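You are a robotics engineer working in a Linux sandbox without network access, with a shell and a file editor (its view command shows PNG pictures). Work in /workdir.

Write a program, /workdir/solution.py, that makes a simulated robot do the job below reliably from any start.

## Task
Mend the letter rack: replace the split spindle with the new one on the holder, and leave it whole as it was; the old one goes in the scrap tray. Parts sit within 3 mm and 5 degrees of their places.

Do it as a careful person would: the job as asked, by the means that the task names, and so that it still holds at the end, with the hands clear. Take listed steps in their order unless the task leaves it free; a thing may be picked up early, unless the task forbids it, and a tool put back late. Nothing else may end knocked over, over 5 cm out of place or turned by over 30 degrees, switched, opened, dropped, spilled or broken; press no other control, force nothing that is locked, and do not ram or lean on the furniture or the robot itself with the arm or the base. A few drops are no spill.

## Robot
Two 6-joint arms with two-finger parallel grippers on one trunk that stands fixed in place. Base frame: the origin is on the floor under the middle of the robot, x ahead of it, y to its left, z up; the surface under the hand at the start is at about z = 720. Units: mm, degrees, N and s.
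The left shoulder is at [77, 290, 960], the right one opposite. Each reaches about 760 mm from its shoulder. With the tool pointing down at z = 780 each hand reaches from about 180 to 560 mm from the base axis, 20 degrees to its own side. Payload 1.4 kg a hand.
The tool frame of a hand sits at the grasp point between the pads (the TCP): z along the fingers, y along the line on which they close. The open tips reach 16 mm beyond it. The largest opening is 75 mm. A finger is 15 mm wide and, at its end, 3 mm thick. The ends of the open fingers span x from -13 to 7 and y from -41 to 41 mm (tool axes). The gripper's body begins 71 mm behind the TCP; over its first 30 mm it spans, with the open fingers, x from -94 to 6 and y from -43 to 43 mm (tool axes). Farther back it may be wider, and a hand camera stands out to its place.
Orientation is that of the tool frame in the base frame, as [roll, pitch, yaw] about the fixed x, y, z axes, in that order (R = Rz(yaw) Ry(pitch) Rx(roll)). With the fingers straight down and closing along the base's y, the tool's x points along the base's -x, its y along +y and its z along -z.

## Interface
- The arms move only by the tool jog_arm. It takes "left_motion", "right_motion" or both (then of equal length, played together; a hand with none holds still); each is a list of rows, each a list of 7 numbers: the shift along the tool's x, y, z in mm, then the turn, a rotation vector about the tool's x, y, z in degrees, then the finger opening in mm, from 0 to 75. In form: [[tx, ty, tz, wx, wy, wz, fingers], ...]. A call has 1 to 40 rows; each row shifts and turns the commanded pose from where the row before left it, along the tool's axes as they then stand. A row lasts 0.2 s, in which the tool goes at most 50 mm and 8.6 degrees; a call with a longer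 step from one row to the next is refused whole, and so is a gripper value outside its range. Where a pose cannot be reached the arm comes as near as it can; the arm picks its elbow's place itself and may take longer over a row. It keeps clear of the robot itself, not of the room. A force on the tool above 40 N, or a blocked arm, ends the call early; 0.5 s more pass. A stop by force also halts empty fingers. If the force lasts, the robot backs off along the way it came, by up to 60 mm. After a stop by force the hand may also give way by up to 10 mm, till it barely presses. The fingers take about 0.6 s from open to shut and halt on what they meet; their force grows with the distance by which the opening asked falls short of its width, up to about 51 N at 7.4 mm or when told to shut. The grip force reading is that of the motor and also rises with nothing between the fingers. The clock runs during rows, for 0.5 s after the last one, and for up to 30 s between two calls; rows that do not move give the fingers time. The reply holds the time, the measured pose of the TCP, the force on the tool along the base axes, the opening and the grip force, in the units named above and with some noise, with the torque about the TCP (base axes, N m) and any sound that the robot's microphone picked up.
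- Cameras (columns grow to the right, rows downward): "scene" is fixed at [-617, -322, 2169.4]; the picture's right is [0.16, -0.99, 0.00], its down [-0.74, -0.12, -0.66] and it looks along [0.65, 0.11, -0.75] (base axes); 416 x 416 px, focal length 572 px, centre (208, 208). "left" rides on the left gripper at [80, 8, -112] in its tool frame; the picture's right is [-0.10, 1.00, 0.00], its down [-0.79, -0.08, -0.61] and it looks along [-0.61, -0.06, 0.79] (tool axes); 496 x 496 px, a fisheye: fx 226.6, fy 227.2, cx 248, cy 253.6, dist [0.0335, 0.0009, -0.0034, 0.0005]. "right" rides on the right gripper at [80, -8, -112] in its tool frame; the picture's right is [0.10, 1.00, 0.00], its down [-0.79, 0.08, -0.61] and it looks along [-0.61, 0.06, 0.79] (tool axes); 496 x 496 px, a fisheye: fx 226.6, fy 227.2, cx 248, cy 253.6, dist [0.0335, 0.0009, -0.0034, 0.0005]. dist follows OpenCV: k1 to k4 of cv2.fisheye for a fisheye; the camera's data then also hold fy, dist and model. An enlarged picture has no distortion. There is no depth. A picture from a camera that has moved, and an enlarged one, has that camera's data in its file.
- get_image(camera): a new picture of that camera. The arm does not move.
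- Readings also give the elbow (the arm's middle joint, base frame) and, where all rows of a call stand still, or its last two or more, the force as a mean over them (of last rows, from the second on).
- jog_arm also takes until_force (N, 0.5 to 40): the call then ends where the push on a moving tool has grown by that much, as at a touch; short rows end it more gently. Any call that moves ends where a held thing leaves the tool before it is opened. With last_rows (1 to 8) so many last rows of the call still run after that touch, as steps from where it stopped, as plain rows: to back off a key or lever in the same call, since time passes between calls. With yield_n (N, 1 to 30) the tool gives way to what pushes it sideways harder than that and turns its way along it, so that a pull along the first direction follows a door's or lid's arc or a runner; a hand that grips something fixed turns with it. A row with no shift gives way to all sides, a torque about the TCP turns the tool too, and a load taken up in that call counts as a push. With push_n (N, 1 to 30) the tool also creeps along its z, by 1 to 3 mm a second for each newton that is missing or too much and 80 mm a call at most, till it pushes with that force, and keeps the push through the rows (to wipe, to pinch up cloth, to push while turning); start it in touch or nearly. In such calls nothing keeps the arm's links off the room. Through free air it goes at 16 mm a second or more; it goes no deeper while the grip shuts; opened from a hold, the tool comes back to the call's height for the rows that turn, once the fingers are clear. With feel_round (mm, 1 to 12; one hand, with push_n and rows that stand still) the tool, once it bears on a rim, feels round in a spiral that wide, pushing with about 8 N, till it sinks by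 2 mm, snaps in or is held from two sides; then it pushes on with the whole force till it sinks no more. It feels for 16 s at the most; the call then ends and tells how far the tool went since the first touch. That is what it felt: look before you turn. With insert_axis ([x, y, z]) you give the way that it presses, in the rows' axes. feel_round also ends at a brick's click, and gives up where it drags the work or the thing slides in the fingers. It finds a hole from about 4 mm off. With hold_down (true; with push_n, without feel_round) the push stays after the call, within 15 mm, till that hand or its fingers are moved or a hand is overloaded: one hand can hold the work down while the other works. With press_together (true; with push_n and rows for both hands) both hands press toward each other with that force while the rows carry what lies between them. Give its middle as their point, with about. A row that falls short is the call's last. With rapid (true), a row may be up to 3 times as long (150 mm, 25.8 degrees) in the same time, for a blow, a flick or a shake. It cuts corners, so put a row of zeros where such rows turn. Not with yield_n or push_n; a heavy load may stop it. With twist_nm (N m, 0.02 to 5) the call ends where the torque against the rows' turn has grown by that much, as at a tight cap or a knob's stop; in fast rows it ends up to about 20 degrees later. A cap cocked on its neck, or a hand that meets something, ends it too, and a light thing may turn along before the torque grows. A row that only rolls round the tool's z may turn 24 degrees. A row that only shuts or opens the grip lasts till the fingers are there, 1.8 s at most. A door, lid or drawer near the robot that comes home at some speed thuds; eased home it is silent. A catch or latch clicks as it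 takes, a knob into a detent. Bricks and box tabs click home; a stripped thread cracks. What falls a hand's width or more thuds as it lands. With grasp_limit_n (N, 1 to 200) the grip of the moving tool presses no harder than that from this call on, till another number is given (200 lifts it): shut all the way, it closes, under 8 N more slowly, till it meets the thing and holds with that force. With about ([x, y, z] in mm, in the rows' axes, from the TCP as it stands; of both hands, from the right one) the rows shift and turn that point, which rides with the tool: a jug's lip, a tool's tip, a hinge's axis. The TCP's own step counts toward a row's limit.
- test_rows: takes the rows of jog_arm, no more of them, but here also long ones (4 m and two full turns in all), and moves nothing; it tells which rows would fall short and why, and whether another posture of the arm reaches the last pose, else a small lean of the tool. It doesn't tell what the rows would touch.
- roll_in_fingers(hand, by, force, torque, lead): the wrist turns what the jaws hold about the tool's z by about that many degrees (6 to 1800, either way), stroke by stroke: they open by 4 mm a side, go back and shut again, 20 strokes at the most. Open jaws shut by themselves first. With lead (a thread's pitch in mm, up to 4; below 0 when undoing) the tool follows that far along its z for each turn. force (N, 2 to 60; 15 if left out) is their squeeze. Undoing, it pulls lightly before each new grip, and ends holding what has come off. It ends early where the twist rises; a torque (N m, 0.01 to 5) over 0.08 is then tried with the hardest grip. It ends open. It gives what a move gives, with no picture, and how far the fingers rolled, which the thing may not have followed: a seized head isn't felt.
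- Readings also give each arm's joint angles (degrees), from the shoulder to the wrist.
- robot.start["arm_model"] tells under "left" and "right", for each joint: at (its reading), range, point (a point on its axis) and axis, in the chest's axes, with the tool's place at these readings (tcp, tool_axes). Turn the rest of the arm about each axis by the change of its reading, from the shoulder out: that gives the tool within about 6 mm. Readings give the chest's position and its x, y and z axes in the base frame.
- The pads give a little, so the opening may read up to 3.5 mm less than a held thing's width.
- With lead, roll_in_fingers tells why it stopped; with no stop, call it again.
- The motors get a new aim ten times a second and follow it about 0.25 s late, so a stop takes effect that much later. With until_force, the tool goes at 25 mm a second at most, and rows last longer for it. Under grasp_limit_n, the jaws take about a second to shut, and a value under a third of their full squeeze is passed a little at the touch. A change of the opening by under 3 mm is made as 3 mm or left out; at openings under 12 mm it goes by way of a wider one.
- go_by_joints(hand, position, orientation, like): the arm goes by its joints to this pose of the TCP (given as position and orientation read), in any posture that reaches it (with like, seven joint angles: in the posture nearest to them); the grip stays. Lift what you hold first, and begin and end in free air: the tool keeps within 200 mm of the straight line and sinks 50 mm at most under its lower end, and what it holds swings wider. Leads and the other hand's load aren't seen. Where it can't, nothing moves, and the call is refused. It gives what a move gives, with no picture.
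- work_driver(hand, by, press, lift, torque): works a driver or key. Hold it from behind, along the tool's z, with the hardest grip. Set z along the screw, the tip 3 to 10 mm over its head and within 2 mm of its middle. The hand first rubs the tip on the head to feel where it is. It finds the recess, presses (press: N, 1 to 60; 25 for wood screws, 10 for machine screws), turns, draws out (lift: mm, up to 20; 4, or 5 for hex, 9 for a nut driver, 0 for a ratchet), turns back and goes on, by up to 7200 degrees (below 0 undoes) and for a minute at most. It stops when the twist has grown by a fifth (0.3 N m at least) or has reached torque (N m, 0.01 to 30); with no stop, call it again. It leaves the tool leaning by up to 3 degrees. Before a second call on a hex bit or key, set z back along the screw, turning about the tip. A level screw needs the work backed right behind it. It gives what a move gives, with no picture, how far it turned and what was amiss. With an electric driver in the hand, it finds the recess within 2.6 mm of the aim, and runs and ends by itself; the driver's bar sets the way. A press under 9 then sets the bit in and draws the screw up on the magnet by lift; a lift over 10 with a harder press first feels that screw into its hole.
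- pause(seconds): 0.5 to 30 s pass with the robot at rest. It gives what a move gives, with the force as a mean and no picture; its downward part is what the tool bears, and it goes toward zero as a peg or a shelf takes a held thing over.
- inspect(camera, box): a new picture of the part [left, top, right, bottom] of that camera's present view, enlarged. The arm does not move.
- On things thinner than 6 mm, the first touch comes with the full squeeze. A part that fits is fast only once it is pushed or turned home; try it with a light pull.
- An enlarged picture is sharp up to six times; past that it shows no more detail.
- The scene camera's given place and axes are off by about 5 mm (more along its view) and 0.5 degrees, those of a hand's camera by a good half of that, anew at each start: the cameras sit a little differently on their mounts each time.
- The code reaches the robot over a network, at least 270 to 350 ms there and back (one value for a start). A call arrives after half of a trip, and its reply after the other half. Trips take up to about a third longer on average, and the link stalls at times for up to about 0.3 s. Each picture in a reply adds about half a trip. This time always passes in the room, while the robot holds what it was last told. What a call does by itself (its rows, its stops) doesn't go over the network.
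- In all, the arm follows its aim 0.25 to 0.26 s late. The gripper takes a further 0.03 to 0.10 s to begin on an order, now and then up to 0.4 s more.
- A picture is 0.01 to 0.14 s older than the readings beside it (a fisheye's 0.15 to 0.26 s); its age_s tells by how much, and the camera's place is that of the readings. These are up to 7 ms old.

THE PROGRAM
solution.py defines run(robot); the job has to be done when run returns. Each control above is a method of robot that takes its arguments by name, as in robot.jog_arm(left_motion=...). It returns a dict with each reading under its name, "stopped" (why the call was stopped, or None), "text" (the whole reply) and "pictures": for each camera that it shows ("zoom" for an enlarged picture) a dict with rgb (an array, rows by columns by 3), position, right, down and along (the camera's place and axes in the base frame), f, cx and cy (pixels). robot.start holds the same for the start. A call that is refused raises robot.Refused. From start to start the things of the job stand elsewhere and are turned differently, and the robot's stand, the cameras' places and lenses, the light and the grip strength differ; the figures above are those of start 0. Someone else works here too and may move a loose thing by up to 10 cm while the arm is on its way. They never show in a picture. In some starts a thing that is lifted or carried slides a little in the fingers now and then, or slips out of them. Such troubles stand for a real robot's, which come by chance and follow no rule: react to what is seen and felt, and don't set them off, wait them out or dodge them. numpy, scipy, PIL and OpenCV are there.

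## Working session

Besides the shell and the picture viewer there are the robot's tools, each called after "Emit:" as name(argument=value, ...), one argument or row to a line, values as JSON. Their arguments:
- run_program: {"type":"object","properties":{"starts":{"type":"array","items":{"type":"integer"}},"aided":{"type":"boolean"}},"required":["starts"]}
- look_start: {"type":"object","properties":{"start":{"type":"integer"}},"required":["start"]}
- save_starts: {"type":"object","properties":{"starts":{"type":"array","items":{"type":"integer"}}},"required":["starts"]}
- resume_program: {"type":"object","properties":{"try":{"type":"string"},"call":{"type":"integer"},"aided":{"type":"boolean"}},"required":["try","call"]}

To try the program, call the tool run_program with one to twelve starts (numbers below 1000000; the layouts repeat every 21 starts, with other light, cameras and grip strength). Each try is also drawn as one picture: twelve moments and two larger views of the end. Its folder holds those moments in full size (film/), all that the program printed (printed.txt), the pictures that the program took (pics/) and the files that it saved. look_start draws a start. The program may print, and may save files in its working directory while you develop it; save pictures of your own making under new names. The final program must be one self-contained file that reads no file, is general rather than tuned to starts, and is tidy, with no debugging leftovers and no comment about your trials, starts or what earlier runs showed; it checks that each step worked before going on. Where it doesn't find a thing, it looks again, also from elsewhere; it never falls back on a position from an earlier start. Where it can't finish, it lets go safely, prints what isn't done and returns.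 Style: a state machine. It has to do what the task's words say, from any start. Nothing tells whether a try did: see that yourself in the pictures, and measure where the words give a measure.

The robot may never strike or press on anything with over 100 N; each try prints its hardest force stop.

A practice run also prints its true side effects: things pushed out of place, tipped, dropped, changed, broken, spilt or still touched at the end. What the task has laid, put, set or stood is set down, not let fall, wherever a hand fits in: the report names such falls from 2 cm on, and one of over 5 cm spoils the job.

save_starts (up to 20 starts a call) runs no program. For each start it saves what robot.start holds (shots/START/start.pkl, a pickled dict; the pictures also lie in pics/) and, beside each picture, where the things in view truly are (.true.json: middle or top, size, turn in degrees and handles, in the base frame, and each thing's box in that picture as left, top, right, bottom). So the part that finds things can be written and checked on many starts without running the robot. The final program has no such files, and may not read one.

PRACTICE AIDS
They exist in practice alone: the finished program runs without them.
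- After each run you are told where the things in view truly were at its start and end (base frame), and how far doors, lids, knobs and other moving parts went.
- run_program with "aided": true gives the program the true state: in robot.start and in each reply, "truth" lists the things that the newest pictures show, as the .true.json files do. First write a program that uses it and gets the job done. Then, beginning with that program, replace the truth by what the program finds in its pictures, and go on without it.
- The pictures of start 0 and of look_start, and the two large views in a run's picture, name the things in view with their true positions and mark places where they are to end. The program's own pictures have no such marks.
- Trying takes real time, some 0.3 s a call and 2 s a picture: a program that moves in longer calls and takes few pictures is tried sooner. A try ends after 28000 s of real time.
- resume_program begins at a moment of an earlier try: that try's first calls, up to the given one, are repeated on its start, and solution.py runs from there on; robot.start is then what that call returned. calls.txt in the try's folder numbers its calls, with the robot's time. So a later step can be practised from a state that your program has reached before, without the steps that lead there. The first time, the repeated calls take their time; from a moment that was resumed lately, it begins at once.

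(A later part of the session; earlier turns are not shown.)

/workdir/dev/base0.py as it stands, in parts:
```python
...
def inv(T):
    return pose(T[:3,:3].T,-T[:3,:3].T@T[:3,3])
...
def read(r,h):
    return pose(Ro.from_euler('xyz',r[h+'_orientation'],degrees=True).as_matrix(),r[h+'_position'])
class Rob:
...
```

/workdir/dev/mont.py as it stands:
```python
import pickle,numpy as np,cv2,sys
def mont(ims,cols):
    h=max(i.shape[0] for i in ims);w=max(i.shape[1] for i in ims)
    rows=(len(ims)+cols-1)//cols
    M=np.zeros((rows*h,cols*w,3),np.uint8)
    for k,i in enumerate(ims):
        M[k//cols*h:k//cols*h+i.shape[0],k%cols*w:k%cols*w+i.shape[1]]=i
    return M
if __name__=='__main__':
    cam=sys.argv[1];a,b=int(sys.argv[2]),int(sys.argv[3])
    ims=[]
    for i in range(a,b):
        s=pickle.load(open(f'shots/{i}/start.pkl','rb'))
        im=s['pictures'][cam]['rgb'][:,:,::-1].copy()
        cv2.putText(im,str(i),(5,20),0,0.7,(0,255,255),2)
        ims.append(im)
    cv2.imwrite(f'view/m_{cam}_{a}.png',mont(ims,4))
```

```bash
mkdir -p /workdir/src; cd /workdir; cat > src/10_geom.py <<'E'
import itertools

import cv2
import numpy as np
from scipy.spatial import ConvexHull
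from scipy.spatial.transform import Rotation

# ----------------------------------------------------------------------------
# Poses: 4 x 4 matrices, millimetres and degrees
# ----------------------------------------------------------------------------

UP = np.array([0.0, 0.0, 1.0])


def rot(vector):
    """Rotation matrix of a rotation vector."""
    return cv2.Rodrigues(np.radians(np.asarray(vector, float)))[0]


def rotvec(matrix):
    return np.degrees(Rotation.from_matrix(matrix[..., :3, :3]).as_rotvec())


def pose(point=(0, 0, 0), rotation=None):
    T = np.eye(4)
    T[:3, 3] = point
    if rotation is not None:
        T[:3, :3] = rotation
    return T


def flat_pose(point, yaw):
    return pose(point, rot([0, 0, yaw]))


def inverse(T):
    return pose(-T[:3, :3].T @ T[:3, 3], T[:3, :3].T)


def apply(T, points):
    return np.asarray(points, float) @ T[:3, :3].T + T[:3, 3]


def shifted(T, shift):
    return pose(T[:3, 3] + shift, T[:3, :3])


def norm(vectors):
    return np.linalg.norm(vectors, axis=-1)


def unit(vectors):
    return vectors / np.maximum(norm(vectors)[..., None], 1e-9)


def heading(vector):
    return float(np.degrees(np.arctan2(vector[1], vector[0])))


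def lean(T):
    """Angle between a pose's z axis and the vertical."""
    return float(np.degrees(np.arccos(np.clip(T[2, 2], -1, 1))))


def turn_onto(a, b):
    """The smallest rotation that takes direction a to direction b."""
    axis = np.cross(a, b)
    return rot(unit(axis) * np.degrees(np.arctan2(norm(axis), a @ b)))


class Frame:
    """A pose that may ride on another one."""

    def __init__(self, local=None, parent=None):
        self.local = np.eye(4) if local is None else local
        self.parent = parent

    @property
    def world(self):
        return self.local if self.parent is None else self.parent.world @ self.local

    @property
    def point(self):
        return self.world[:3, 3]

    def ride_on(self, parent):
        world = self.world
        self.parent = parent
        self.local = world if parent is None else inverse(parent.world) @ world


E
cat > src/20_solids.py <<'E'
# ----------------------------------------------------------------------------
# Solids, for seeing and for keeping clear
# ----------------------------------------------------------------------------

TABLE, DARK, PALE, GREY, RED, PAPER, WALL = range(7)


class Block:
    """The convex hull of some corners."""

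    def __init__(self, corners, colour):
        corners = np.asarray(corners, float)
        hull = ConvexHull(corners)
        self.colour = colour
        self.planes = np.unique(hull.equations.round(6), axis=0)
        edges = []
        for i, neighbours in enumerate(hull.neighbors):
            for j in neighbours[neighbours > i]:
                if hull.equations[i, :3] @ hull.equations[j, :3] < 0.9999:
                    ends = corners[np.intersect1d(hull.simplices[i], hull.simplices[j])]
                    edges.append((ends, hull.equations[[i, j]]))
        self.edges = np.array([ends for ends, _ in edges])
        self.sides = np.array([sides for _, sides in edges])

    @classmethod
    def box(cls, xs, ys, zs, colour):
        return cls(list(itertools.product(xs, ys, zs)), colour)

    def hit(self, eye, rays):
        """Distance along each ray to the surface, infinite for a miss."""
        rate = rays @ self.planes[:, :3].T
        reach = -(self.planes[:, :3] @ eye + self.planes[:, 3]) / np.where(rate == 0, 1e-12, rate)
        enter = np.where(rate < 0, reach, -np.inf).max(1)
        leave = np.where(rate >= 0, reach, np.inf).min(1)
        return np.where((enter < leave) & (enter > 0), enter, np.inf)

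    def outline(self, eye):
        """Line pieces that may show as edges from the eye."""
        facing = self.sides[..., :3] @ eye + self.sides[..., 3] > 0
        sharp = (self.sides[:, 0, :3] * self.sides[:, 1, :3]).sum(1) < 0.5
        return self.edges[facing.any(1) & (sharp | ~facing.all(1))]

    def distance(self, points):
        return (points @ self.planes[:, :3].T + self.planes[:, 3]).max(-1)


class Turned:
    """A solid of revolution about z, from (height, radius) pairs, moved along x."""

    def __init__(self, profile, colour, x=0.0):
        self.z, self.r = np.array(profile, float).T
        self.colour = colour
        self.origin = np.array([x, 0.0, 0.0])
        rising = np.diff(self.z) > 0
        self.cones = np.array([self.z[:-1], self.z[1:], self.r[:-1], self.r[1:]])[:, rising]
        self.hull = np.array([[self.z[0]], [self.z[-1]], [self.r.max()], [self.r.max()]])
        slope = np.r_[np.pi / 2, np.arctan2(np.diff(self.r), np.diff(self.z)), -np.pi / 2]
        corner = np.diff(slope) < -0.4
        turn = np.radians(np.arange(0, 361, 15))
        rims = np.stack([np.outer(self.r[corner], np.cos(turn)), np.outer(self.r[corner], np.sin(turn)),
                         np.outer(self.z[corner], np.ones_like(turn))], -1)
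        self.rims = np.stack([rims[:, :-1], rims[:, 1:]], 2).reshape(-1, 2, 3)

    @staticmethod
    def _hit_cones(cones, eye, rays):
        z0, z1, r0, r1 = cones
        rise = np.where(rays[:, 2:] == 0, 1e-12, rays[:, 2:])
        low, high = np.sort([(z0 - eye[2]) / rise, (z1 - eye[2]) / rise], axis=0)
        slope = (r1 - r0) / (z1 - z0)
        radius = r0 + slope * (eye[2] - z0)
        a = (rays[:, :2] ** 2).sum(1)[:, None] - (slope * rise) ** 2
        b = (rays[:, :2] @ eye[:2])[:, None] - radius * slope * rise
        c = eye[:2] @ eye[:2] - radius ** 2
        square = b * b - a * c
        side = c / (np.sqrt(np.maximum(square, 0)) - b + 1e-12)
        t = np.where((square > 0) & (side >= low) & (side <= high), side, np.inf)
        t = np.where((a * low + 2 * b) * low + c <= 0, low, t)
        return np.where(t > 0, t, np.inf).min(1)

    def hit(self, eye, rays):
        eye = eye - self.origin
        t = self._hit_cones(self.hull, eye, rays)
        near = np.isfinite(t)
        t[near] = self._hit_cones(self.cones, eye, rays[near])
        return t

    def outline(self, eye):
        eye = eye - self.origin
        z0, z1, r0, r1 = self.cones
        cosine = (r0 + (r1 - r0) / (z1 - z0) * (eye[2] - z0)) / max(norm(eye[:2]), 1e-6)
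        pieces = [self.rims]
        for sign in (1, -1):
            turn = np.arctan2(eye[1], eye[0]) + sign * np.arccos(np.clip(cosine, -1, 1))
            ends = [np.stack([r * np.cos(turn), r * np.sin(turn), z], 1) for z, r in ((z0, r0), (z1, r1))]
            pieces.append(np.stack(ends, 1)[np.abs(cosine) < 1])
        return np.concatenate(pieces) + self.origin

    def distance(self, points):
        points = points - self.origin
        out = norm(points[..., :2]) - np.interp(points[..., 2], self.z, self.r)
        over = np.maximum(self.z[0] - points[..., 2], points[..., 2] - self.z[-1])
        return np.where((out > 0) & (over > 0), np.hypot(out, over), np.maximum(out, over))


class Body(Frame):
    """A rigid thing made of solids."""

    def __init__(self, name, solids, local=None, parent=None):
        super().__init__(local, parent)
        self.name = name
        self.solids = solids

    def distance(self, points):
        points = apply(inverse(self.world), points)
        return np.min([solid.distance(points) for solid in self.solids], axis=0)


E
cat > src/30_models.py <<'E'
# ----------------------------------------------------------------------------
# The things of the job. The rack's origin is on the table under its middle
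# spindle, with x along the rail and y towards the back board.
# ----------------------------------------------------------------------------

TABLE_Z = 720.0
PITCH = 37.0
POST_X = 74.0
SPINDLE_FOOT = 6.0
RAIL_FOOT = 78.0
FINIAL_FOOT = 90.5
HOLDER_FOOT = 10.0
BALL_Z, BALL_R = 15.0, 10.5

SPINDLE = [(0, 2.2), (3, 3.6), (12, 3.6), (12, 6.2), (15, 6.2), (17.5, 4.5), (20.5, 6.8), (24.5, 4.5),
           (33, 6.2), (42, 7.0), (51, 6.2), (59.5, 4.5), (63.5, 6.8), (66.5, 4.5), (69, 6.2), (72, 6.2),
           (72, 3.6), (81, 3.6), (84, 2.2)]
POST = [(z + SPINDLE_FOOT, r * 1.14) for z, r in SPINDLE[3:-3]] + [(78, 3.6), (101, 3.6), (104, 2.2)]
FINIAL = [(0, 8), (2.5, 9), (5, 8)] + [
    (BALL_Z + BALL_R * np.sin(a), BALL_R * np.cos(a)) for a in np.radians(np.linspace(-45, 90, 10))]


def rack_solids():
    arc = [(x, 104 - 20 * (x / 88) ** 2) for x in np.linspace(-88, 88, 13)] + [(-88, 18), (88, 18)]
    return [Block.box((-92.5, 92.5), (-16, 72), (0, 18), DARK),
            Block([(x, y, z) for x, z in arc for y in (56, 66)], DARK),
            Turned(POST, DARK, -POST_X), Turned(POST, DARK, POST_X)]


def rail_solids():
    return [Block.box((-89, 89), (-10, 10), (0, 12), DARK)]


def holder_solids():
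    return [Block.box((-30, 30), (-30, 30), (0, 22), PALE)]


def tray_solids():
    return [Block.box((-75, 75), (-60, 60), (0, 22), RED)]


def finger_solids(side):
    tip = [(6.5, 0, 16), (-4, 0, 16), (6.5, 2.5, 16), (-4, 2.5, 16),
           (6.5, 0, -10), (-29, 0, -10), (6.5, 7, -10), (-29, 7, -10)]
    root = tip[4:] + [(6.5, 2, -60), (-78, 2, -60), (6.5, 22, -60), (-78, 22, -60)]
    return [Block(np.array(part) * [1, side, 1], GREY) for part in (tip, root)]


E
cat > src/40_vision.py <<'E'
# ----------------------------------------------------------------------------
# Seeing: colours, and fitting the solids' outlines to pictures
# ----------------------------------------------------------------------------

# Colour, then mean and spread of log(red / green), log(blue / green) and log(brightness).
PALETTE = [
    (TABLE, (-0.30, -0.03, 4.5), (0.09, 0.09, 0.45)),
    (TABLE, (-0.30, 0.12, 3.8), (0.10, 0.10, 0.35)),
    (DARK, (0.40, -0.22, 3.8), (0.14, 0.13, 0.55)),
    (PALE, (0.12, -0.33, 4.8), (0.08, 0.14, 0.45)),
    (GREY, (0.0, 0.02, 3.8), (0.07, 0.08, 0.55)),
    (RED, (0.95, -0.10, 4.3), (0.25, 0.15, 0.45)),
    (PAPER, (0.03, -0.03, 5.2), (0.05, 0.07, 0.30)),
    (WALL, (0.12, -0.70, 4.7), (0.07, 0.15, 0.45)),
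]


def colour_shares(rgb):
    """How likely each pixel is to show each colour."""
    logs = np.log(rgb + 2.0)
    features = np.stack([logs[..., 0] - logs[..., 1], logs[..., 2] - logs[..., 1], logs.mean(-1)], -1)
    shares = np.zeros(rgb.shape[:-1] + (WALL + 1,), np.float32)
    for colour, mean, spread in PALETTE:
        off = (((features - np.float32(mean)) / np.float32(spread)) ** 2).sum(-1)
        shares[..., colour] += (1 + off / 8) ** -5.5 / np.prod(spread)
    return shares / shares.sum(-1, keepdims=True)


def picture_pose(picture):
    axes = np.array([picture["right"], picture["down"], picture["along"]], float).T
    return pose(picture["position"], Rotation.from_matrix(axes).as_matrix())


class View:
    """A picture with its lens, taken from a camera frame."""

    def __init__(self, picture, camera):
        self.camera = camera
        self.rgb = cv2.GaussianBlur(np.float32(picture["rgb"]), (0, 0), 0.7)
        self.size = self.rgb.shape[0]
        self.focal = np.array([picture["f"], picture.get("fy", picture["f"])])
        self.centre = np.array([picture["cx"], picture["cy"]]) - 0.5
        self.dist = picture["dist"] if picture.get("model") == "fisheye" else None
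        self._shares = None

    @property
    def shares(self):
        if self._shares is None:
            self._shares = colour_shares(self.rgb)
        return self._shares

    def _bend(self, angle):
        return angle * np.polyval([*self.dist[::-1], 1], angle * angle)

    def pixels(self, points):
        """Where points of the base frame show."""
        points = apply(inverse(self.camera.world), points)
        if self.dist is None:
            flat = points[..., :2] / np.maximum(points[..., 2:], 1e-3)
        else:
            angle = np.arctan2(norm(points[..., :2]), points[..., 2])
            flat = unit(points[..., :2]) * self._bend(np.minimum(angle, 1.5))[..., None]
        return flat * self.focal + self.centre

    def rays(self, pixels):
        flat = (pixels - self.centre) / self.focal
        if self.dist is None:
            rays = unit(np.concatenate([flat, np.ones_like(flat[..., :1])], -1))
        else:
            angles = np.linspace(0, 1.6, 200)
            angle = np.interp(norm(flat), self._bend(angles), angles)[..., None]
            rays = np.concatenate([unit(flat) * np.sin(angle), np.cos(angle)], -1)
        return rays @ self.camera.world[:3, :3].T

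    def inside(self, pixels, margin=2.0):
        ok = ((pixels > margin) & (pixels < self.size - 1 - margin)).all(-1)
        if self.dist is not None:
            ok &= norm(pixels - self.centre) < 0.52 * self.size - margin
        return ok

    def cast(self, bodies, pixels):
        """Depth, body index and colour of the nearest solid at each pixel (-1: none)."""
        rays = self.rays(pixels)
        depth = np.full(len(rays), np.inf)
        owner, colour = np.full(len(rays), -1), np.full(len(rays), -1)
        for index, body in enumerate(bodies):
            back = inverse(body.world)
            eye, local = apply(back, self.camera.point), rays @ back[:3, :3].T
            for solid in body.solids:
                t = solid.hit(eye, local)
                nearer = t < depth
                depth[nearer], owner[nearer], colour[nearer] = t[nearer], index, solid.colour
        return depth, owner, colour

    def sample(self, pixels):
        pixels = np.float32(pixels)
        return cv2.remap(self.rgb, pixels[..., 0], pixels[..., 1], cv2.INTER_LINEAR,
                         borderMode=cv2.BORDER_REPLICATE)


class Edges:
    """Points along the visible outline of a body, and the picture's edges near them."""

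    SPACING = 3.0

    def __init__(self, view, body, bodies):
        self.view, self.body = view, body
        eye = apply(inverse(body.world), view.camera.point)
        pieces = np.concatenate([solid.outline(eye) for solid in body.solids])
        ends = view.pixels(apply(body.world, pieces))
        run = np.r_[0, np.cumsum(np.minimum(norm(ends[:, 1] - ends[:, 0]), 3 * view.size))]
        spots = np.arange(self.SPACING / 2, run[-1], self.SPACING)
        index = np.searchsorted(run, spots) - 1
        along = pieces[index, 1] - pieces[index, 0]
        points = pieces[index, 0] + along * ((spots - run[index]) / np.diff(run)[index])[:, None]
        world = apply(body.world, points)
        pixels = view.pixels(world)
        seen = view.inside(pixels, 4)
        points, world, pixels, along = points[seen], world[seen], pixels[seen], along[seen]
        tangent = unit(view.pixels(apply(body.world, points + 0.05 * unit(along))) - pixels)
        normal = np.stack([tangent[:, 1], -tangent[:, 0]], 1)
        hits = view.cast(bodies, np.concatenate([pixels - 0.4 * normal, pixels + 0.4 * normal]))
        depth, owner, colour = (values.reshape(2, -1) for values in hits)
        distance = norm(world - view.camera.point)
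        slack = 1.0 + 12 * np.sqrt(distance / view.focal[0]) / 3
        own = (owner == bodies.index(body)) & (np.abs(depth - distance) < slack)
        keep = own.any(0) & (depth.min(0) > distance - slack)
        if isinstance(body.solids[0], Turned):
            keep &= ~own.all(0)
        self.points, self.pixels, self.normal = points[keep], pixels[keep], normal[keep]
        self.colours = colour[:, keep]
        self.scale = view.focal[0] / distance[keep]
        self.clear = self.colours[0] != self.colours[1]
        self.found, self.weight = self.pixels, np.zeros(len(self.points))

    def search(self, reach):
        """Looks up to reach mm across the outline for an edge with the right colours beside it."""
        if not len(self.points):
            return
        reach = np.maximum(reach * self.scale, 2.0)
        half = int(min(reach.max(), 70)) + 6
        steps = np.arange(-half, half + 1)
        spots = self.pixels[:, None] + steps[:, None] * self.normal[:, None]
        tangent = self.normal[:, None, ::-1] * [1, -1]
        rgb = sum(self.view.sample(spots + k * tangent) for k in (-1, 0, 1)) / 3
        shares = colour_shares(rgb)
        rows = np.arange(len(spots))
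        own = [shares[rows, :, colour] for colour in self.colours]
        sides = [np.where(self.colours[k][:, None] < 0, (1 - own[1 - k] + shares[..., TABLE]) / 2, own[k])
                 for k in (0, 1)]
        before = (sides[0][:, :-8] + sides[0][:, 1:-7] + sides[0][:, 2:-6]) / 3
        after = (sides[1][:, 6:-2] + sides[1][:, 7:-1] + sides[1][:, 8:]) / 3
        slope = norm(rgb[:, 2:] - rgb[:, :-2])
        left, step, right = slope[:, 2:-4], slope[:, 3:-3], slope[:, 4:-2]
        steps = steps[4:-4]
        merit = np.sqrt(before * after) * step ** 2 / (step ** 2 + 12.0 ** 2)
        merit *= (step >= left) & (step > right) & self.view.inside(spots[:, 4:-4])
        best = (merit * np.maximum(1.2 - (steps / reach[:, None]) ** 2, 0)).argmax(1)
        left, step, right, merit = (values[rows, best] for values in (left, step, right, merit))
        offset = steps[best] + 0.5 * (left - right) / np.minimum(left - 2 * step + right, -1e-6)
        merit[(np.abs(offset) > 1.1 * reach) | (merit < 0.1)] = 0
        self.found = self.pixels + self.normal * np.where(merit > 0, offset, 0)[:, None]
        self.weight = merit * np.where(self.clear, 1.0, 0.3)

    def misses(self):
        """Distances from the outline to the edges found, in pixels."""
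        return ((self.view.pixels(apply(self.body.world, self.points)) - self.found) * self.normal).sum(1)

    def agreeing(self):
        return self.clear & (self.weight > 0) & (np.abs(self.misses()) < np.maximum(1.0, 0.6 * self.scale))


class Fit:
    """Moves the free frames until the outlines of the bodies lie on the pictures' edges.

    free maps each frame to how far off it may be: mm along and degrees about its own axes.
    Things in hiding only cover the bodies.
    """

    def __init__(self, views, bodies, free, reach=6.0, hiding=()):
        self.start = {frame: frame.local for frame in free}
        self.free = {frame: np.array(spread, float) for frame, spread in free.items()}
        self.values = np.zeros(sum(np.count_nonzero(spread) for spread in self.free.values()))
        reaches = [reach]
        while reaches[-1] > 1.2:
            reaches.append(reaches[-1] * 0.6)
        for reach in [reach] + reaches + reaches[-1:]:
            self.edges = [Edges(view, body, [*bodies, *hiding]) for view in views for body in bodies]
            self.edges = [edges for edges in self.edges if len(edges.points)]
            for edges in self.edges:
                edges.search(reach)
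            if self.edges and len(self.values):
                self._solve(reach)

    def _place(self, values):
        used = 0
        for frame, spread in self.free.items():
            change, count = np.zeros(6), np.count_nonzero(spread)
            change[spread > 0] = values[used:used + count] * spread[spread > 0]
            frame.local = self.start[frame] @ pose(change[:3], rot(change[3:]))
            used += count

    def _misses(self, values):
        self._place(values)
        return np.concatenate([edges.misses() for edges in self.edges])

    def _solve(self, reach):
        weight = np.concatenate([edges.weight for edges in self.edges])
        scale = np.concatenate([edges.scale for edges in self.edges])
        noise = np.hypot(1.5, 0.6 * scale) * max(1.0, reach / 2)
        misses = self._misses(self.values)
        identity = np.eye(len(self.values))
        slopes = np.stack([self._misses(self.values + 1e-3 * row) - misses for row in identity], 1) / 1e-3
        change = np.zeros(len(self.values))
        for width in np.geomspace(0.6, 0.2, 10):
            off = (misses + slopes @ change) / np.maximum(width * reach * scale, 0.6)
            weighted = slopes.T * (weight / noise ** 2 / (1 + off ** 2) ** 2)
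            self.stiffness = weighted @ slopes + identity
            change = -np.linalg.solve(self.stiffness, weighted @ misses + self.values)
        self.values = self.values + change
        self._place(self.values)

    def support(self, body):
        """The share of a body's outline that the pictures confirm, and the number of such points."""
        own = [edges for edges in self.edges if edges.body is body]
        agreeing = sum(int(edges.agreeing().sum()) for edges in own)
        return agreeing / max(sum(int(edges.clear.sum()) for edges in own), 1), agreeing


E
cat > dev/lib.py <<'E'
import glob,pickle,json,sys,os
_src=''.join(open(f).read() for f in sorted(glob.glob('/workdir/src/*.py')))
open('/tmp/all_src.py','w').write(_src)
exec(compile(_src,'/tmp/all_src.py','exec'))
np.set_printoptions(precision=2,suppress=True,linewidth=170)
from mont import mont
def readpose(r,h): return pose(r[h+'_position'],Rotation.from_euler('xyz',r[h+'_orientation'],degrees=True).as_matrix())
def things(i):
    th={}
    for c in ['scene','left','right']:
        for t in json.load(open(f'/workdir/shots/{i}/pics/000_{c}.true.json'))['things']:
            th[(t['name'],tuple(t.get('centre',t.get('top'))))]=t
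    return list(th.values())
def start(i): return pickle.load(open(f'/workdir/shots/{i}/start.pkl','rb'))
def true_bodies(th):
    g=lambda n:[t for t in th if t['name']==n]
    t=g('split spindle')[0];fs=[np.array(f['centre']) for f in g('ball finial')]
    rack=Body('rack',rack_solids(),flat_pose([*t['centre'][:2],720],t['yaw']))
    B=[rack,Body('rail',rail_solids(),pose([0,0,RAIL_FOOT]),rack)]
    for x in (-1,0,1):B.append(Body('sp%d'%x,[Turned(SPINDLE,PALE if x else GREY)],pose([x*PITCH,0,SPINDLE_FOOT]),rack))
    for x in (-1,1):B.append(Body('fin%d'%x,[Turned(FINIAL,PALE)],pose([x*POST_X,0,FINIAL_FOOT]),rack))
    if g('holder'):
        t=g('holder')[0];h=Body('holder',holder_solids(),flat_pose([*t['centre'][:2],720],t['yaw']))
        B+=[h,Body('new',[Turned(SPINDLE,PALE)],pose([0,0,HOLDER_FOOT]),h)]
    if g('scrap tray'):
        t=g('scrap tray')[0];B.append(Body('tray',tray_solids(),flat_pose([*t['centre'][:2],720],t['yaw'])))
    return {b.name:b for b in B}
def overlay(view,edges,z=1,found=True):
    im=cv2.resize(np.uint8(np.clip(view.rgb,0,255))[:,:,::-1],None,fx=z,fy=z,interpolation=cv2.INTER_CUBIC).copy()
    for e in edges:
        if e.view is not view:continue
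        px=view.pixels(apply(e.body.world,e.points));ag=e.agreeing()
        for p,a,c,w in zip(px,ag,e.clear,e.weight):
            q=np.round((p+.5)*z-.5).astype(int)
            if 0<=q[0]<im.shape[1] and 0<=q[1]<im.shape[0]:
                im[q[1]:q[1]+(z>1)+1,q[0]:q[0]+(z>1)+1]=(0,255,0) if a else ((255,0,255) if c else (255,200,0))
    return im
E
cat > dev/f1.py <<'E'
from lib import *
import time
L=pickle.load(open('runs/007_start13/log.pkl','rb'))
B=true_bodies(things(13))
ims=[]
for grp in ([0,1,2,3],[4,5,6,7,8],[9,10,11],[12,13,14]):
    T=readpose(L[grp[0]]['last'],'right');hand=Frame(T)
    cam=Frame(inverse(T)@picture_pose(L[grp[0]]['pic']),hand)
    fing=[Body('f',finger_solids(s),pose([0,s*37.5,0]),hand) for s in (1,-1)]
    V=[View(L[k]['pic'],cam) for k in grp]
    t=time.time()
    f=Fit(V[:1],list(B.values()),{hand:[8,8,8,3,3,3]},12,fing)
    f=Fit(V,list(B.values()),{hand:[8,8,8,3,3,3],B['holder']:[1,1,0,0,0,1]},2,fing)
    print(time.time()-t,hand.point-T[:3,3],rotvec(inverse(T)@hand.world),{n:round(f.support(b)[0],2) for n,b in B.items()})
    ims+=[overlay(v,f.edges+[Edges(v,g,fing) for g in fing]) for v in V]
cv2.imwrite('view/a.png',mont([ims[k] for k in (0,1,2,4,5,6,7,9,10,11,12,13)],4))
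E
python3 dev/f1.py
```

```text
0.5491485595703125 [ 1.2  -5.03 -6.35] [-2.15  1.29 -1.5 ] {'rack': 0.53, 'rail': 0.0, 'sp-1': 0.0, 'sp0': 0.0, 'sp1': 0.0, 'fin-1': 0.0, 'fin1': 0.0, 'holder': 0.98, 'new': 0.76, 'tray': 0.0}
0.9902479648590088 [ 2.52 -7.48 -8.53] [-1.43  2.29 -2.6 ] {'rack': 0.67, 'rail': 0.9, 'sp-1': 0.65, 'sp0': 0.75, 'sp1': 0.76, 'fin-1': 0.0, 'fin1': 0.74, 'holder': 0.91, 'new': 0.62, 'tray': 0.12}
0.7460777759552002 [ 2.57 -3.46  1.74] [-1.33 -2.01 -0.28] {'rack': 0.66, 'rail': 0.99, 'sp-1': 0.49, 'sp0': 0.43, 'sp1': 0.41, 'fin-1': 0.82, 'fin1': 0.95, 'holder': 0.81, 'new': 0.78, 'tray': 0.85}
0.6992311477661133 [ 1.2  -8.22 -4.58] [-1.96  2.21 -1.2 ] {'rack': 0.61, 'rail': 0.85, 'sp-1': 0.64, 'sp0': 0.67, 'sp1': 0.77, 'fin-1': 0.93, 'fin1': 0.91, 'holder': 0.79, 'new': 0.85, 'tray': 0.34}
```

View /workdir/view/a.png

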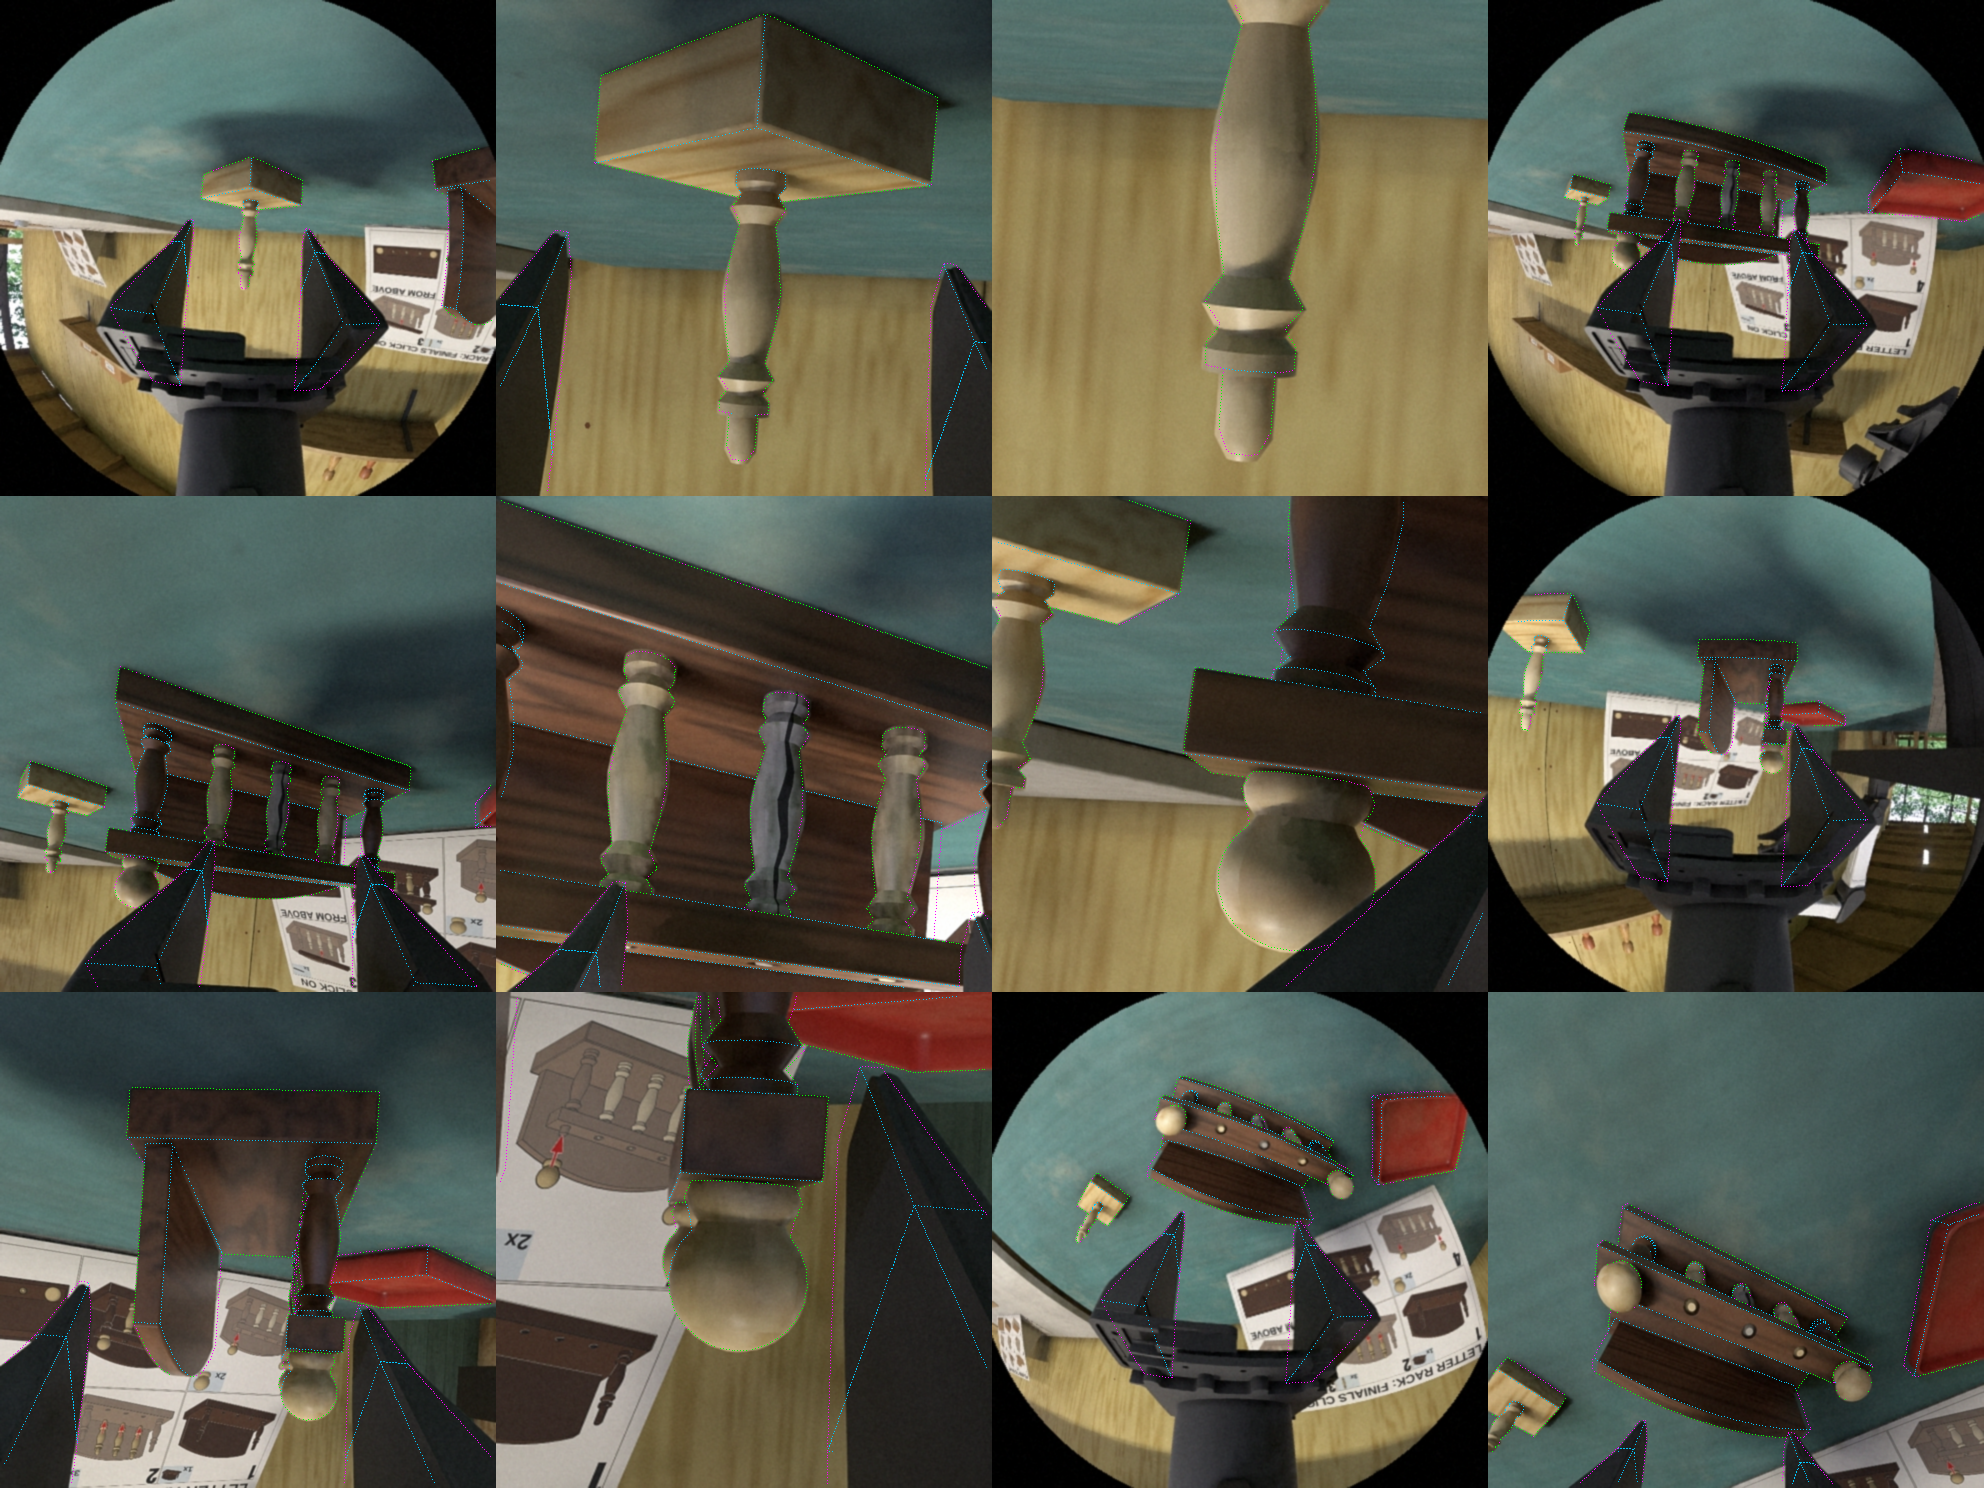

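```bash
cd /workdir; cat > dev/shapefit.py <<'E'
from lib import *
def nearest(pieces,P):
    A=pieces[:,0];D=pieces[:,1]-A
    t=np.clip(((P[:,None]-A)*D).sum(-1)/np.maximum((D*D).sum(-1),1e-9),0,1)
    Q=A+t[...,None]*D;k=norm(Q-P[:,None]).argmin(1)
    return Q[np.arange(len(P)),k]
def shapefit(par,sig,build,groups,frees,reaches=(3,2,1.5,1,1,0.8)):
    """build(par)->{kind:solids}; groups: list of (views,bodies,hiding); body.kind"""
    names=list(sig);p0=dict(par)
    allb={id(b):b for _,bs,hs in groups for b in list(bs)+list(hs)}.values()
    for reach in reaches:
        S=build(par)
        for b in allb:
            if getattr(b,'kind',None) in S:b.solids=S[b.kind]
        E=[Edges(v,b,list(bs)+list(hs)) for vs,bs,hs in groups for v in vs for b in bs]
        E=[e for e in E if len(e.points)]
        for e in E:e.search(reach)
        r=np.concatenate([e.misses() for e in E]);w=np.concatenate([e.weight for e in E]);sc=np.concatenate([e.scale for e in E])
        J=[];pr=[]
        for n in names:
            q=dict(par);q[n]+=0.01;S2=build(q);col=[]
            for e in E:
                k=getattr(e.body,'kind',None)
                if k not in S2: col.append(np.zeros(len(e.points)));continue
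                eye=apply(inverse(e.body.world),e.view.camera.point)
                old=e.points;m0=e.misses()
                e.points=nearest(np.concatenate([s.outline(eye) for s in S2[k]]),old)
                d=(e.misses()-m0)/0.01;d[norm(e.points-old)>0.2]=0;e.points=old;col.append(d)
            J.append(np.concatenate(col)*sig[n]);pr.append((par[n]-p0[n])/sig[n])
        slots=[(f,i,s) for f,sp in frees.items() for i,s in enumerate(sp) if s>0]
        def bump(f,i,d):
            c=np.zeros(6);c[i]=d;f.local=f.local@pose(c[:3],rot(c[3:]))
        for f,i,s in slots:
            old=f.local;bump(f,i,1e-3);J.append((np.concatenate([e.misses() for e in E])-r)/1e-3*s);f.local=old
            if not hasattr(f,'acc'):f.acc=np.zeros(6)
            pr.append(f.acc[i]/s)
        J=np.array(J).T;pr=np.array(pr);x=np.zeros(len(pr))
        for it in range(8):
            o=(r+J@x)/np.maximum(0.4*reach*sc,0.6);W=w/(1+o*o)**2/np.hypot(1,0.3*sc)**2
            H=J.T*W@J+np.eye(len(x));x=-np.linalg.solve(H,J.T*W@r+pr)
        for n,d in zip(names,x):par[n]+=d*sig[n]
        for (f,i,s),d in zip(slots,x[len(names):]):bump(f,i,d*s);f.acc[i]+=d*s
    sd=np.sqrt(np.diag(np.linalg.inv(H)))
    print(' '.join('%s=%.2f(%.2f)'%(n,par[n],sd[k]*sig[n]) for k,n in enumerate(names)))
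    S=build(par)
    for b in allb:
        if getattr(b,'kind',None) in S:b.solids=S[b.kind]
    E=[Edges(v,b,list(bs)+list(hs)) for vs,bs,hs in groups for v in vs for b in bs]
    E=[e for e in E if len(e.points)]
    for e in E:e.search(1)
    return E
E
cat > dev/f2.py <<'E'
from shapefit import *
L=pickle.load(open('runs/007_start13/log.pkl','rb'))
L5=pickle.load(open('runs/005_start13/log.pkl','rb'))
L5=[dict(h=h,box=bx,pic=list(r['pictures'].values())[0],last=last) for h,bx,r,last in L5]
L4=[]
B=true_bodies(things(13))
for n,b in B.items(): b.kind={'sp0':'gsp','sp-1':'sp','sp1':'sp','new':'sp','fin-1':'fin','fin1':'fin'}.get(n,n)
par=dict(bx=92.5,by0=-16,by1=72,bz=18,kx=87,ky0=55,ky1=65,kz0=84,kz1=104,rx=89,ry=10,rz=12,ps=1.14,
 tr=2.2,tz=3,pr=3.6,cr=6.2,cz=15,n1z=17.5,n1r=4.5,b1z=20.5,b1r=6.8,n2z=24.5,n2r=4.5,m1z=33,m1r=6.2,m2r=7,m3z=38,m3r=6.9,
 f0=8,f1=9,f1z=2.5,f2=8,f2z=5,fz=15,fr=10.5,hx=30,hz=22,tx=75,ty=60,tx0=72,ty0=57,tzz=22)
def build(p):
    half=[(0,p['tr']),(p['tz'],p['pr']),(12,p['pr']),(12,p['cr']),(p['cz'],p['cr']),(p['n1z'],p['n1r']),(p['b1z'],p['b1r']),(p['n2z'],p['n2r']),(p['m1z'],p['m1r']),(p['m3z'],p['m3r'])]
    sp=half+[(42,p['m2r'])]+[(84-z,r) for z,r in half[::-1]]
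    post=[(z+6,r*p['ps']) for z,r in sp[3:-3]]+[(78,3.6),(101,3.6),(104,2.2)]
    arc=[(x*p['kx'],p['kz1']-(p['kz1']-p['kz0'])*x*x) for x in np.linspace(-1,1,13)]+[(-p['kx'],p['bz']),(p['kx'],p['bz'])]
    fin=[(0,p['f0']),(p['f1z'],p['f1']),(p['f2z'],p['f2'])]+[(p['fz']+p['fr']*np.sin(a),p['fr']*np.cos(a)) for a in np.radians(np.linspace(-45,90,10))]
    bx=lambda x,y,z:list(itertools.product((-x,x),(-y,y),(z,)))
    return dict(sp=[Turned(sp,PALE)],gsp=[Turned(sp,GREY)],fin=[Turned(fin,PALE)],
      rack=[Block.box((-p['bx'],p['bx']),(p['by0'],p['by1']),(0,p['bz']),DARK),Block([(x,y,z) for x,z in arc for y in (p['ky0'],p['ky1'])],DARK),Turned(post,DARK,-74),Turned(post,DARK,74)],
      rail=[Block.box((-p['rx'],p['rx']),(-p['ry'],p['ry']),(0,p['rz']),DARK)],
      holder=[Block.box((-p['hx'],p['hx']),(-p['hx'],p['hx']),(0,p['hz']),PALE)],
      tray=[Block(bx(p['tx'],p['ty'],p['tzz'])+bx(p['tx0'],p['ty0'],0),RED)])
sig={n:2. for n in par};sig['ps']=.1
for n in ('hx','hz','rx'):sig[n]=.1
groups=[];frees={B['holder']:[1,1,0,0,0,1],B['tray']:[1,1,0,0,0,1],B['rail']:[1,1,.3,0,0,1],B['fin1']:[.5,.5,.5,0,0,0],B['fin-1']:[.5,.5,.5,0,0,0],B['new']:[.5,.5,.3,.5,.5,0]}
for n in('sp0','sp1','sp-1'):frees[B[n]]=[.5,.5,.3,0,0,0]
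AV=[]
for LL,grp in [(L,[0,1,2,3]),(L,[4,5,6,7,8]),(L,[9,10,11]),(L,[12,13,14]),(L,[15]),(L5,[0,1]),(L5,[2,3]),(L5,[4,5,6])]:
    T=readpose(LL[grp[0]]['last'],'right');hand=Frame(T)
    cam=Frame(inverse(T)@picture_pose(LL[grp[0]]['pic']),hand)
    fing=[Body('f',finger_solids(s),pose([0,s*37.5,0]),hand) for s in (1,-1)]
    V=[View(LL[k]['pic'],cam) for k in grp];AV+=V
    Fit(V[:1],list(B.values()),{hand:[8,8,8,3,3,3]},12,fing)
    groups.append((V,list(B.values()),fing));frees[hand]=[5,5,5,2,2,2]
    print(hand.point-T[:3,3],rotvec(inverse(T)@hand.world))
E=shapefit(par,sig,build,groups,frees)
for n,b in B.items():print(n,b.local[:3,3],rotvec(b.local))
cv2.imwrite('view/a.png',mont([overlay(AV[k],E) for k in (2,5,7,10,11,13)],3))
E
time python3 dev/f2.py
```

```text
[ 3.71 -3.24 -6.84] [-3.03  1.48 -1.99]
[ 2.15 -8.02 -8.1 ] [-1.74  2.23 -2.51]
[ 2.97 -3.05  1.97] [-1.79 -1.75 -0.58]
[ 0.96 -8.21 -4.24] [-1.96  2.17 -1.25]
[ 0.37 -0.31  0.01] [-1.97 -1.02 -0.65]
[ 0.26 -6.18 -2.3 ] [-1.16  2.67 -1.62]
[-0.17 -6.19 -2.2 ] [-1.28  2.55 -1.06]
[-2.62 -6.28 -7.49] [ 0.4   1.62 -1.31]
bx=92.41(0.06) by0=-15.34(0.07) by1=72.04(0.15) bz=17.33(0.06) kx=84.75(0.10) ky0=57.72(0.09) ky1=67.19(0.10) kz0=83.86(0.18) kz1=103.41(0.13) rx=88.96(0.08) ry=9.84(0.03) rz=11.75(0.06) ps=0.99(0.00) tr=2.38(0.09) tz=3.01(0.29) pr=4.03(0.07) cr=6.55(0.03) cz=14.93(0.07) n1z=16.94(0.11) n1r=4.61(0.08) b1z=20.93(0.05) b1r=7.23(0.03) n2z=24.95(0.09) n2r=4.63(0.03) m1z=32.93(1.92) m1r=6.21(0.39) m2r=7.53(0.05) m3z=38.01(0.50) m3r=7.25(0.08) f0=8.20(0.11) f1=8.80(0.09) f1z=2.39(0.30) f2=6.72(0.22) f2z=6.35(0.40) fz=15.13(0.09) fr=10.54(0.04) hx=29.71(0.04) hz=21.76(0.05) tx=74.99(0.24) ty=59.62(0.20) tx0=72.82(0.30) ty0=57.79(0.27) tzz=20.97(0.20)
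rack [427.   6. 720.] [  0.   0. -85.]
rail [-0.09  0.09 78.09] [ 0.    0.   -0.12]
sp-1 [-37.22   0.29   5.76] [0. 0. 0.]
sp0 [-0.11  0.19  5.8 ] [0. 0. 0.]
sp1 [36.98  0.12  5.9 ] [0. 0. 0.]
fin-1 [-74.32   0.26  90.41] [0. 0. 0.]
fin1 [73.93  0.03 90.66] [0. 0. 0.]
holder [ 622.6  -148.91  720.  ] [  0.     0.   -22.81]
new [ 0.08 -0.05  9.87] [-0.1   0.22 -0.  ]
tray [318.17 205.22 720.  ] [  0.     0.   -44.96]
real	1m39.986s
user	1m39.297s
sys	0m1.971s
```

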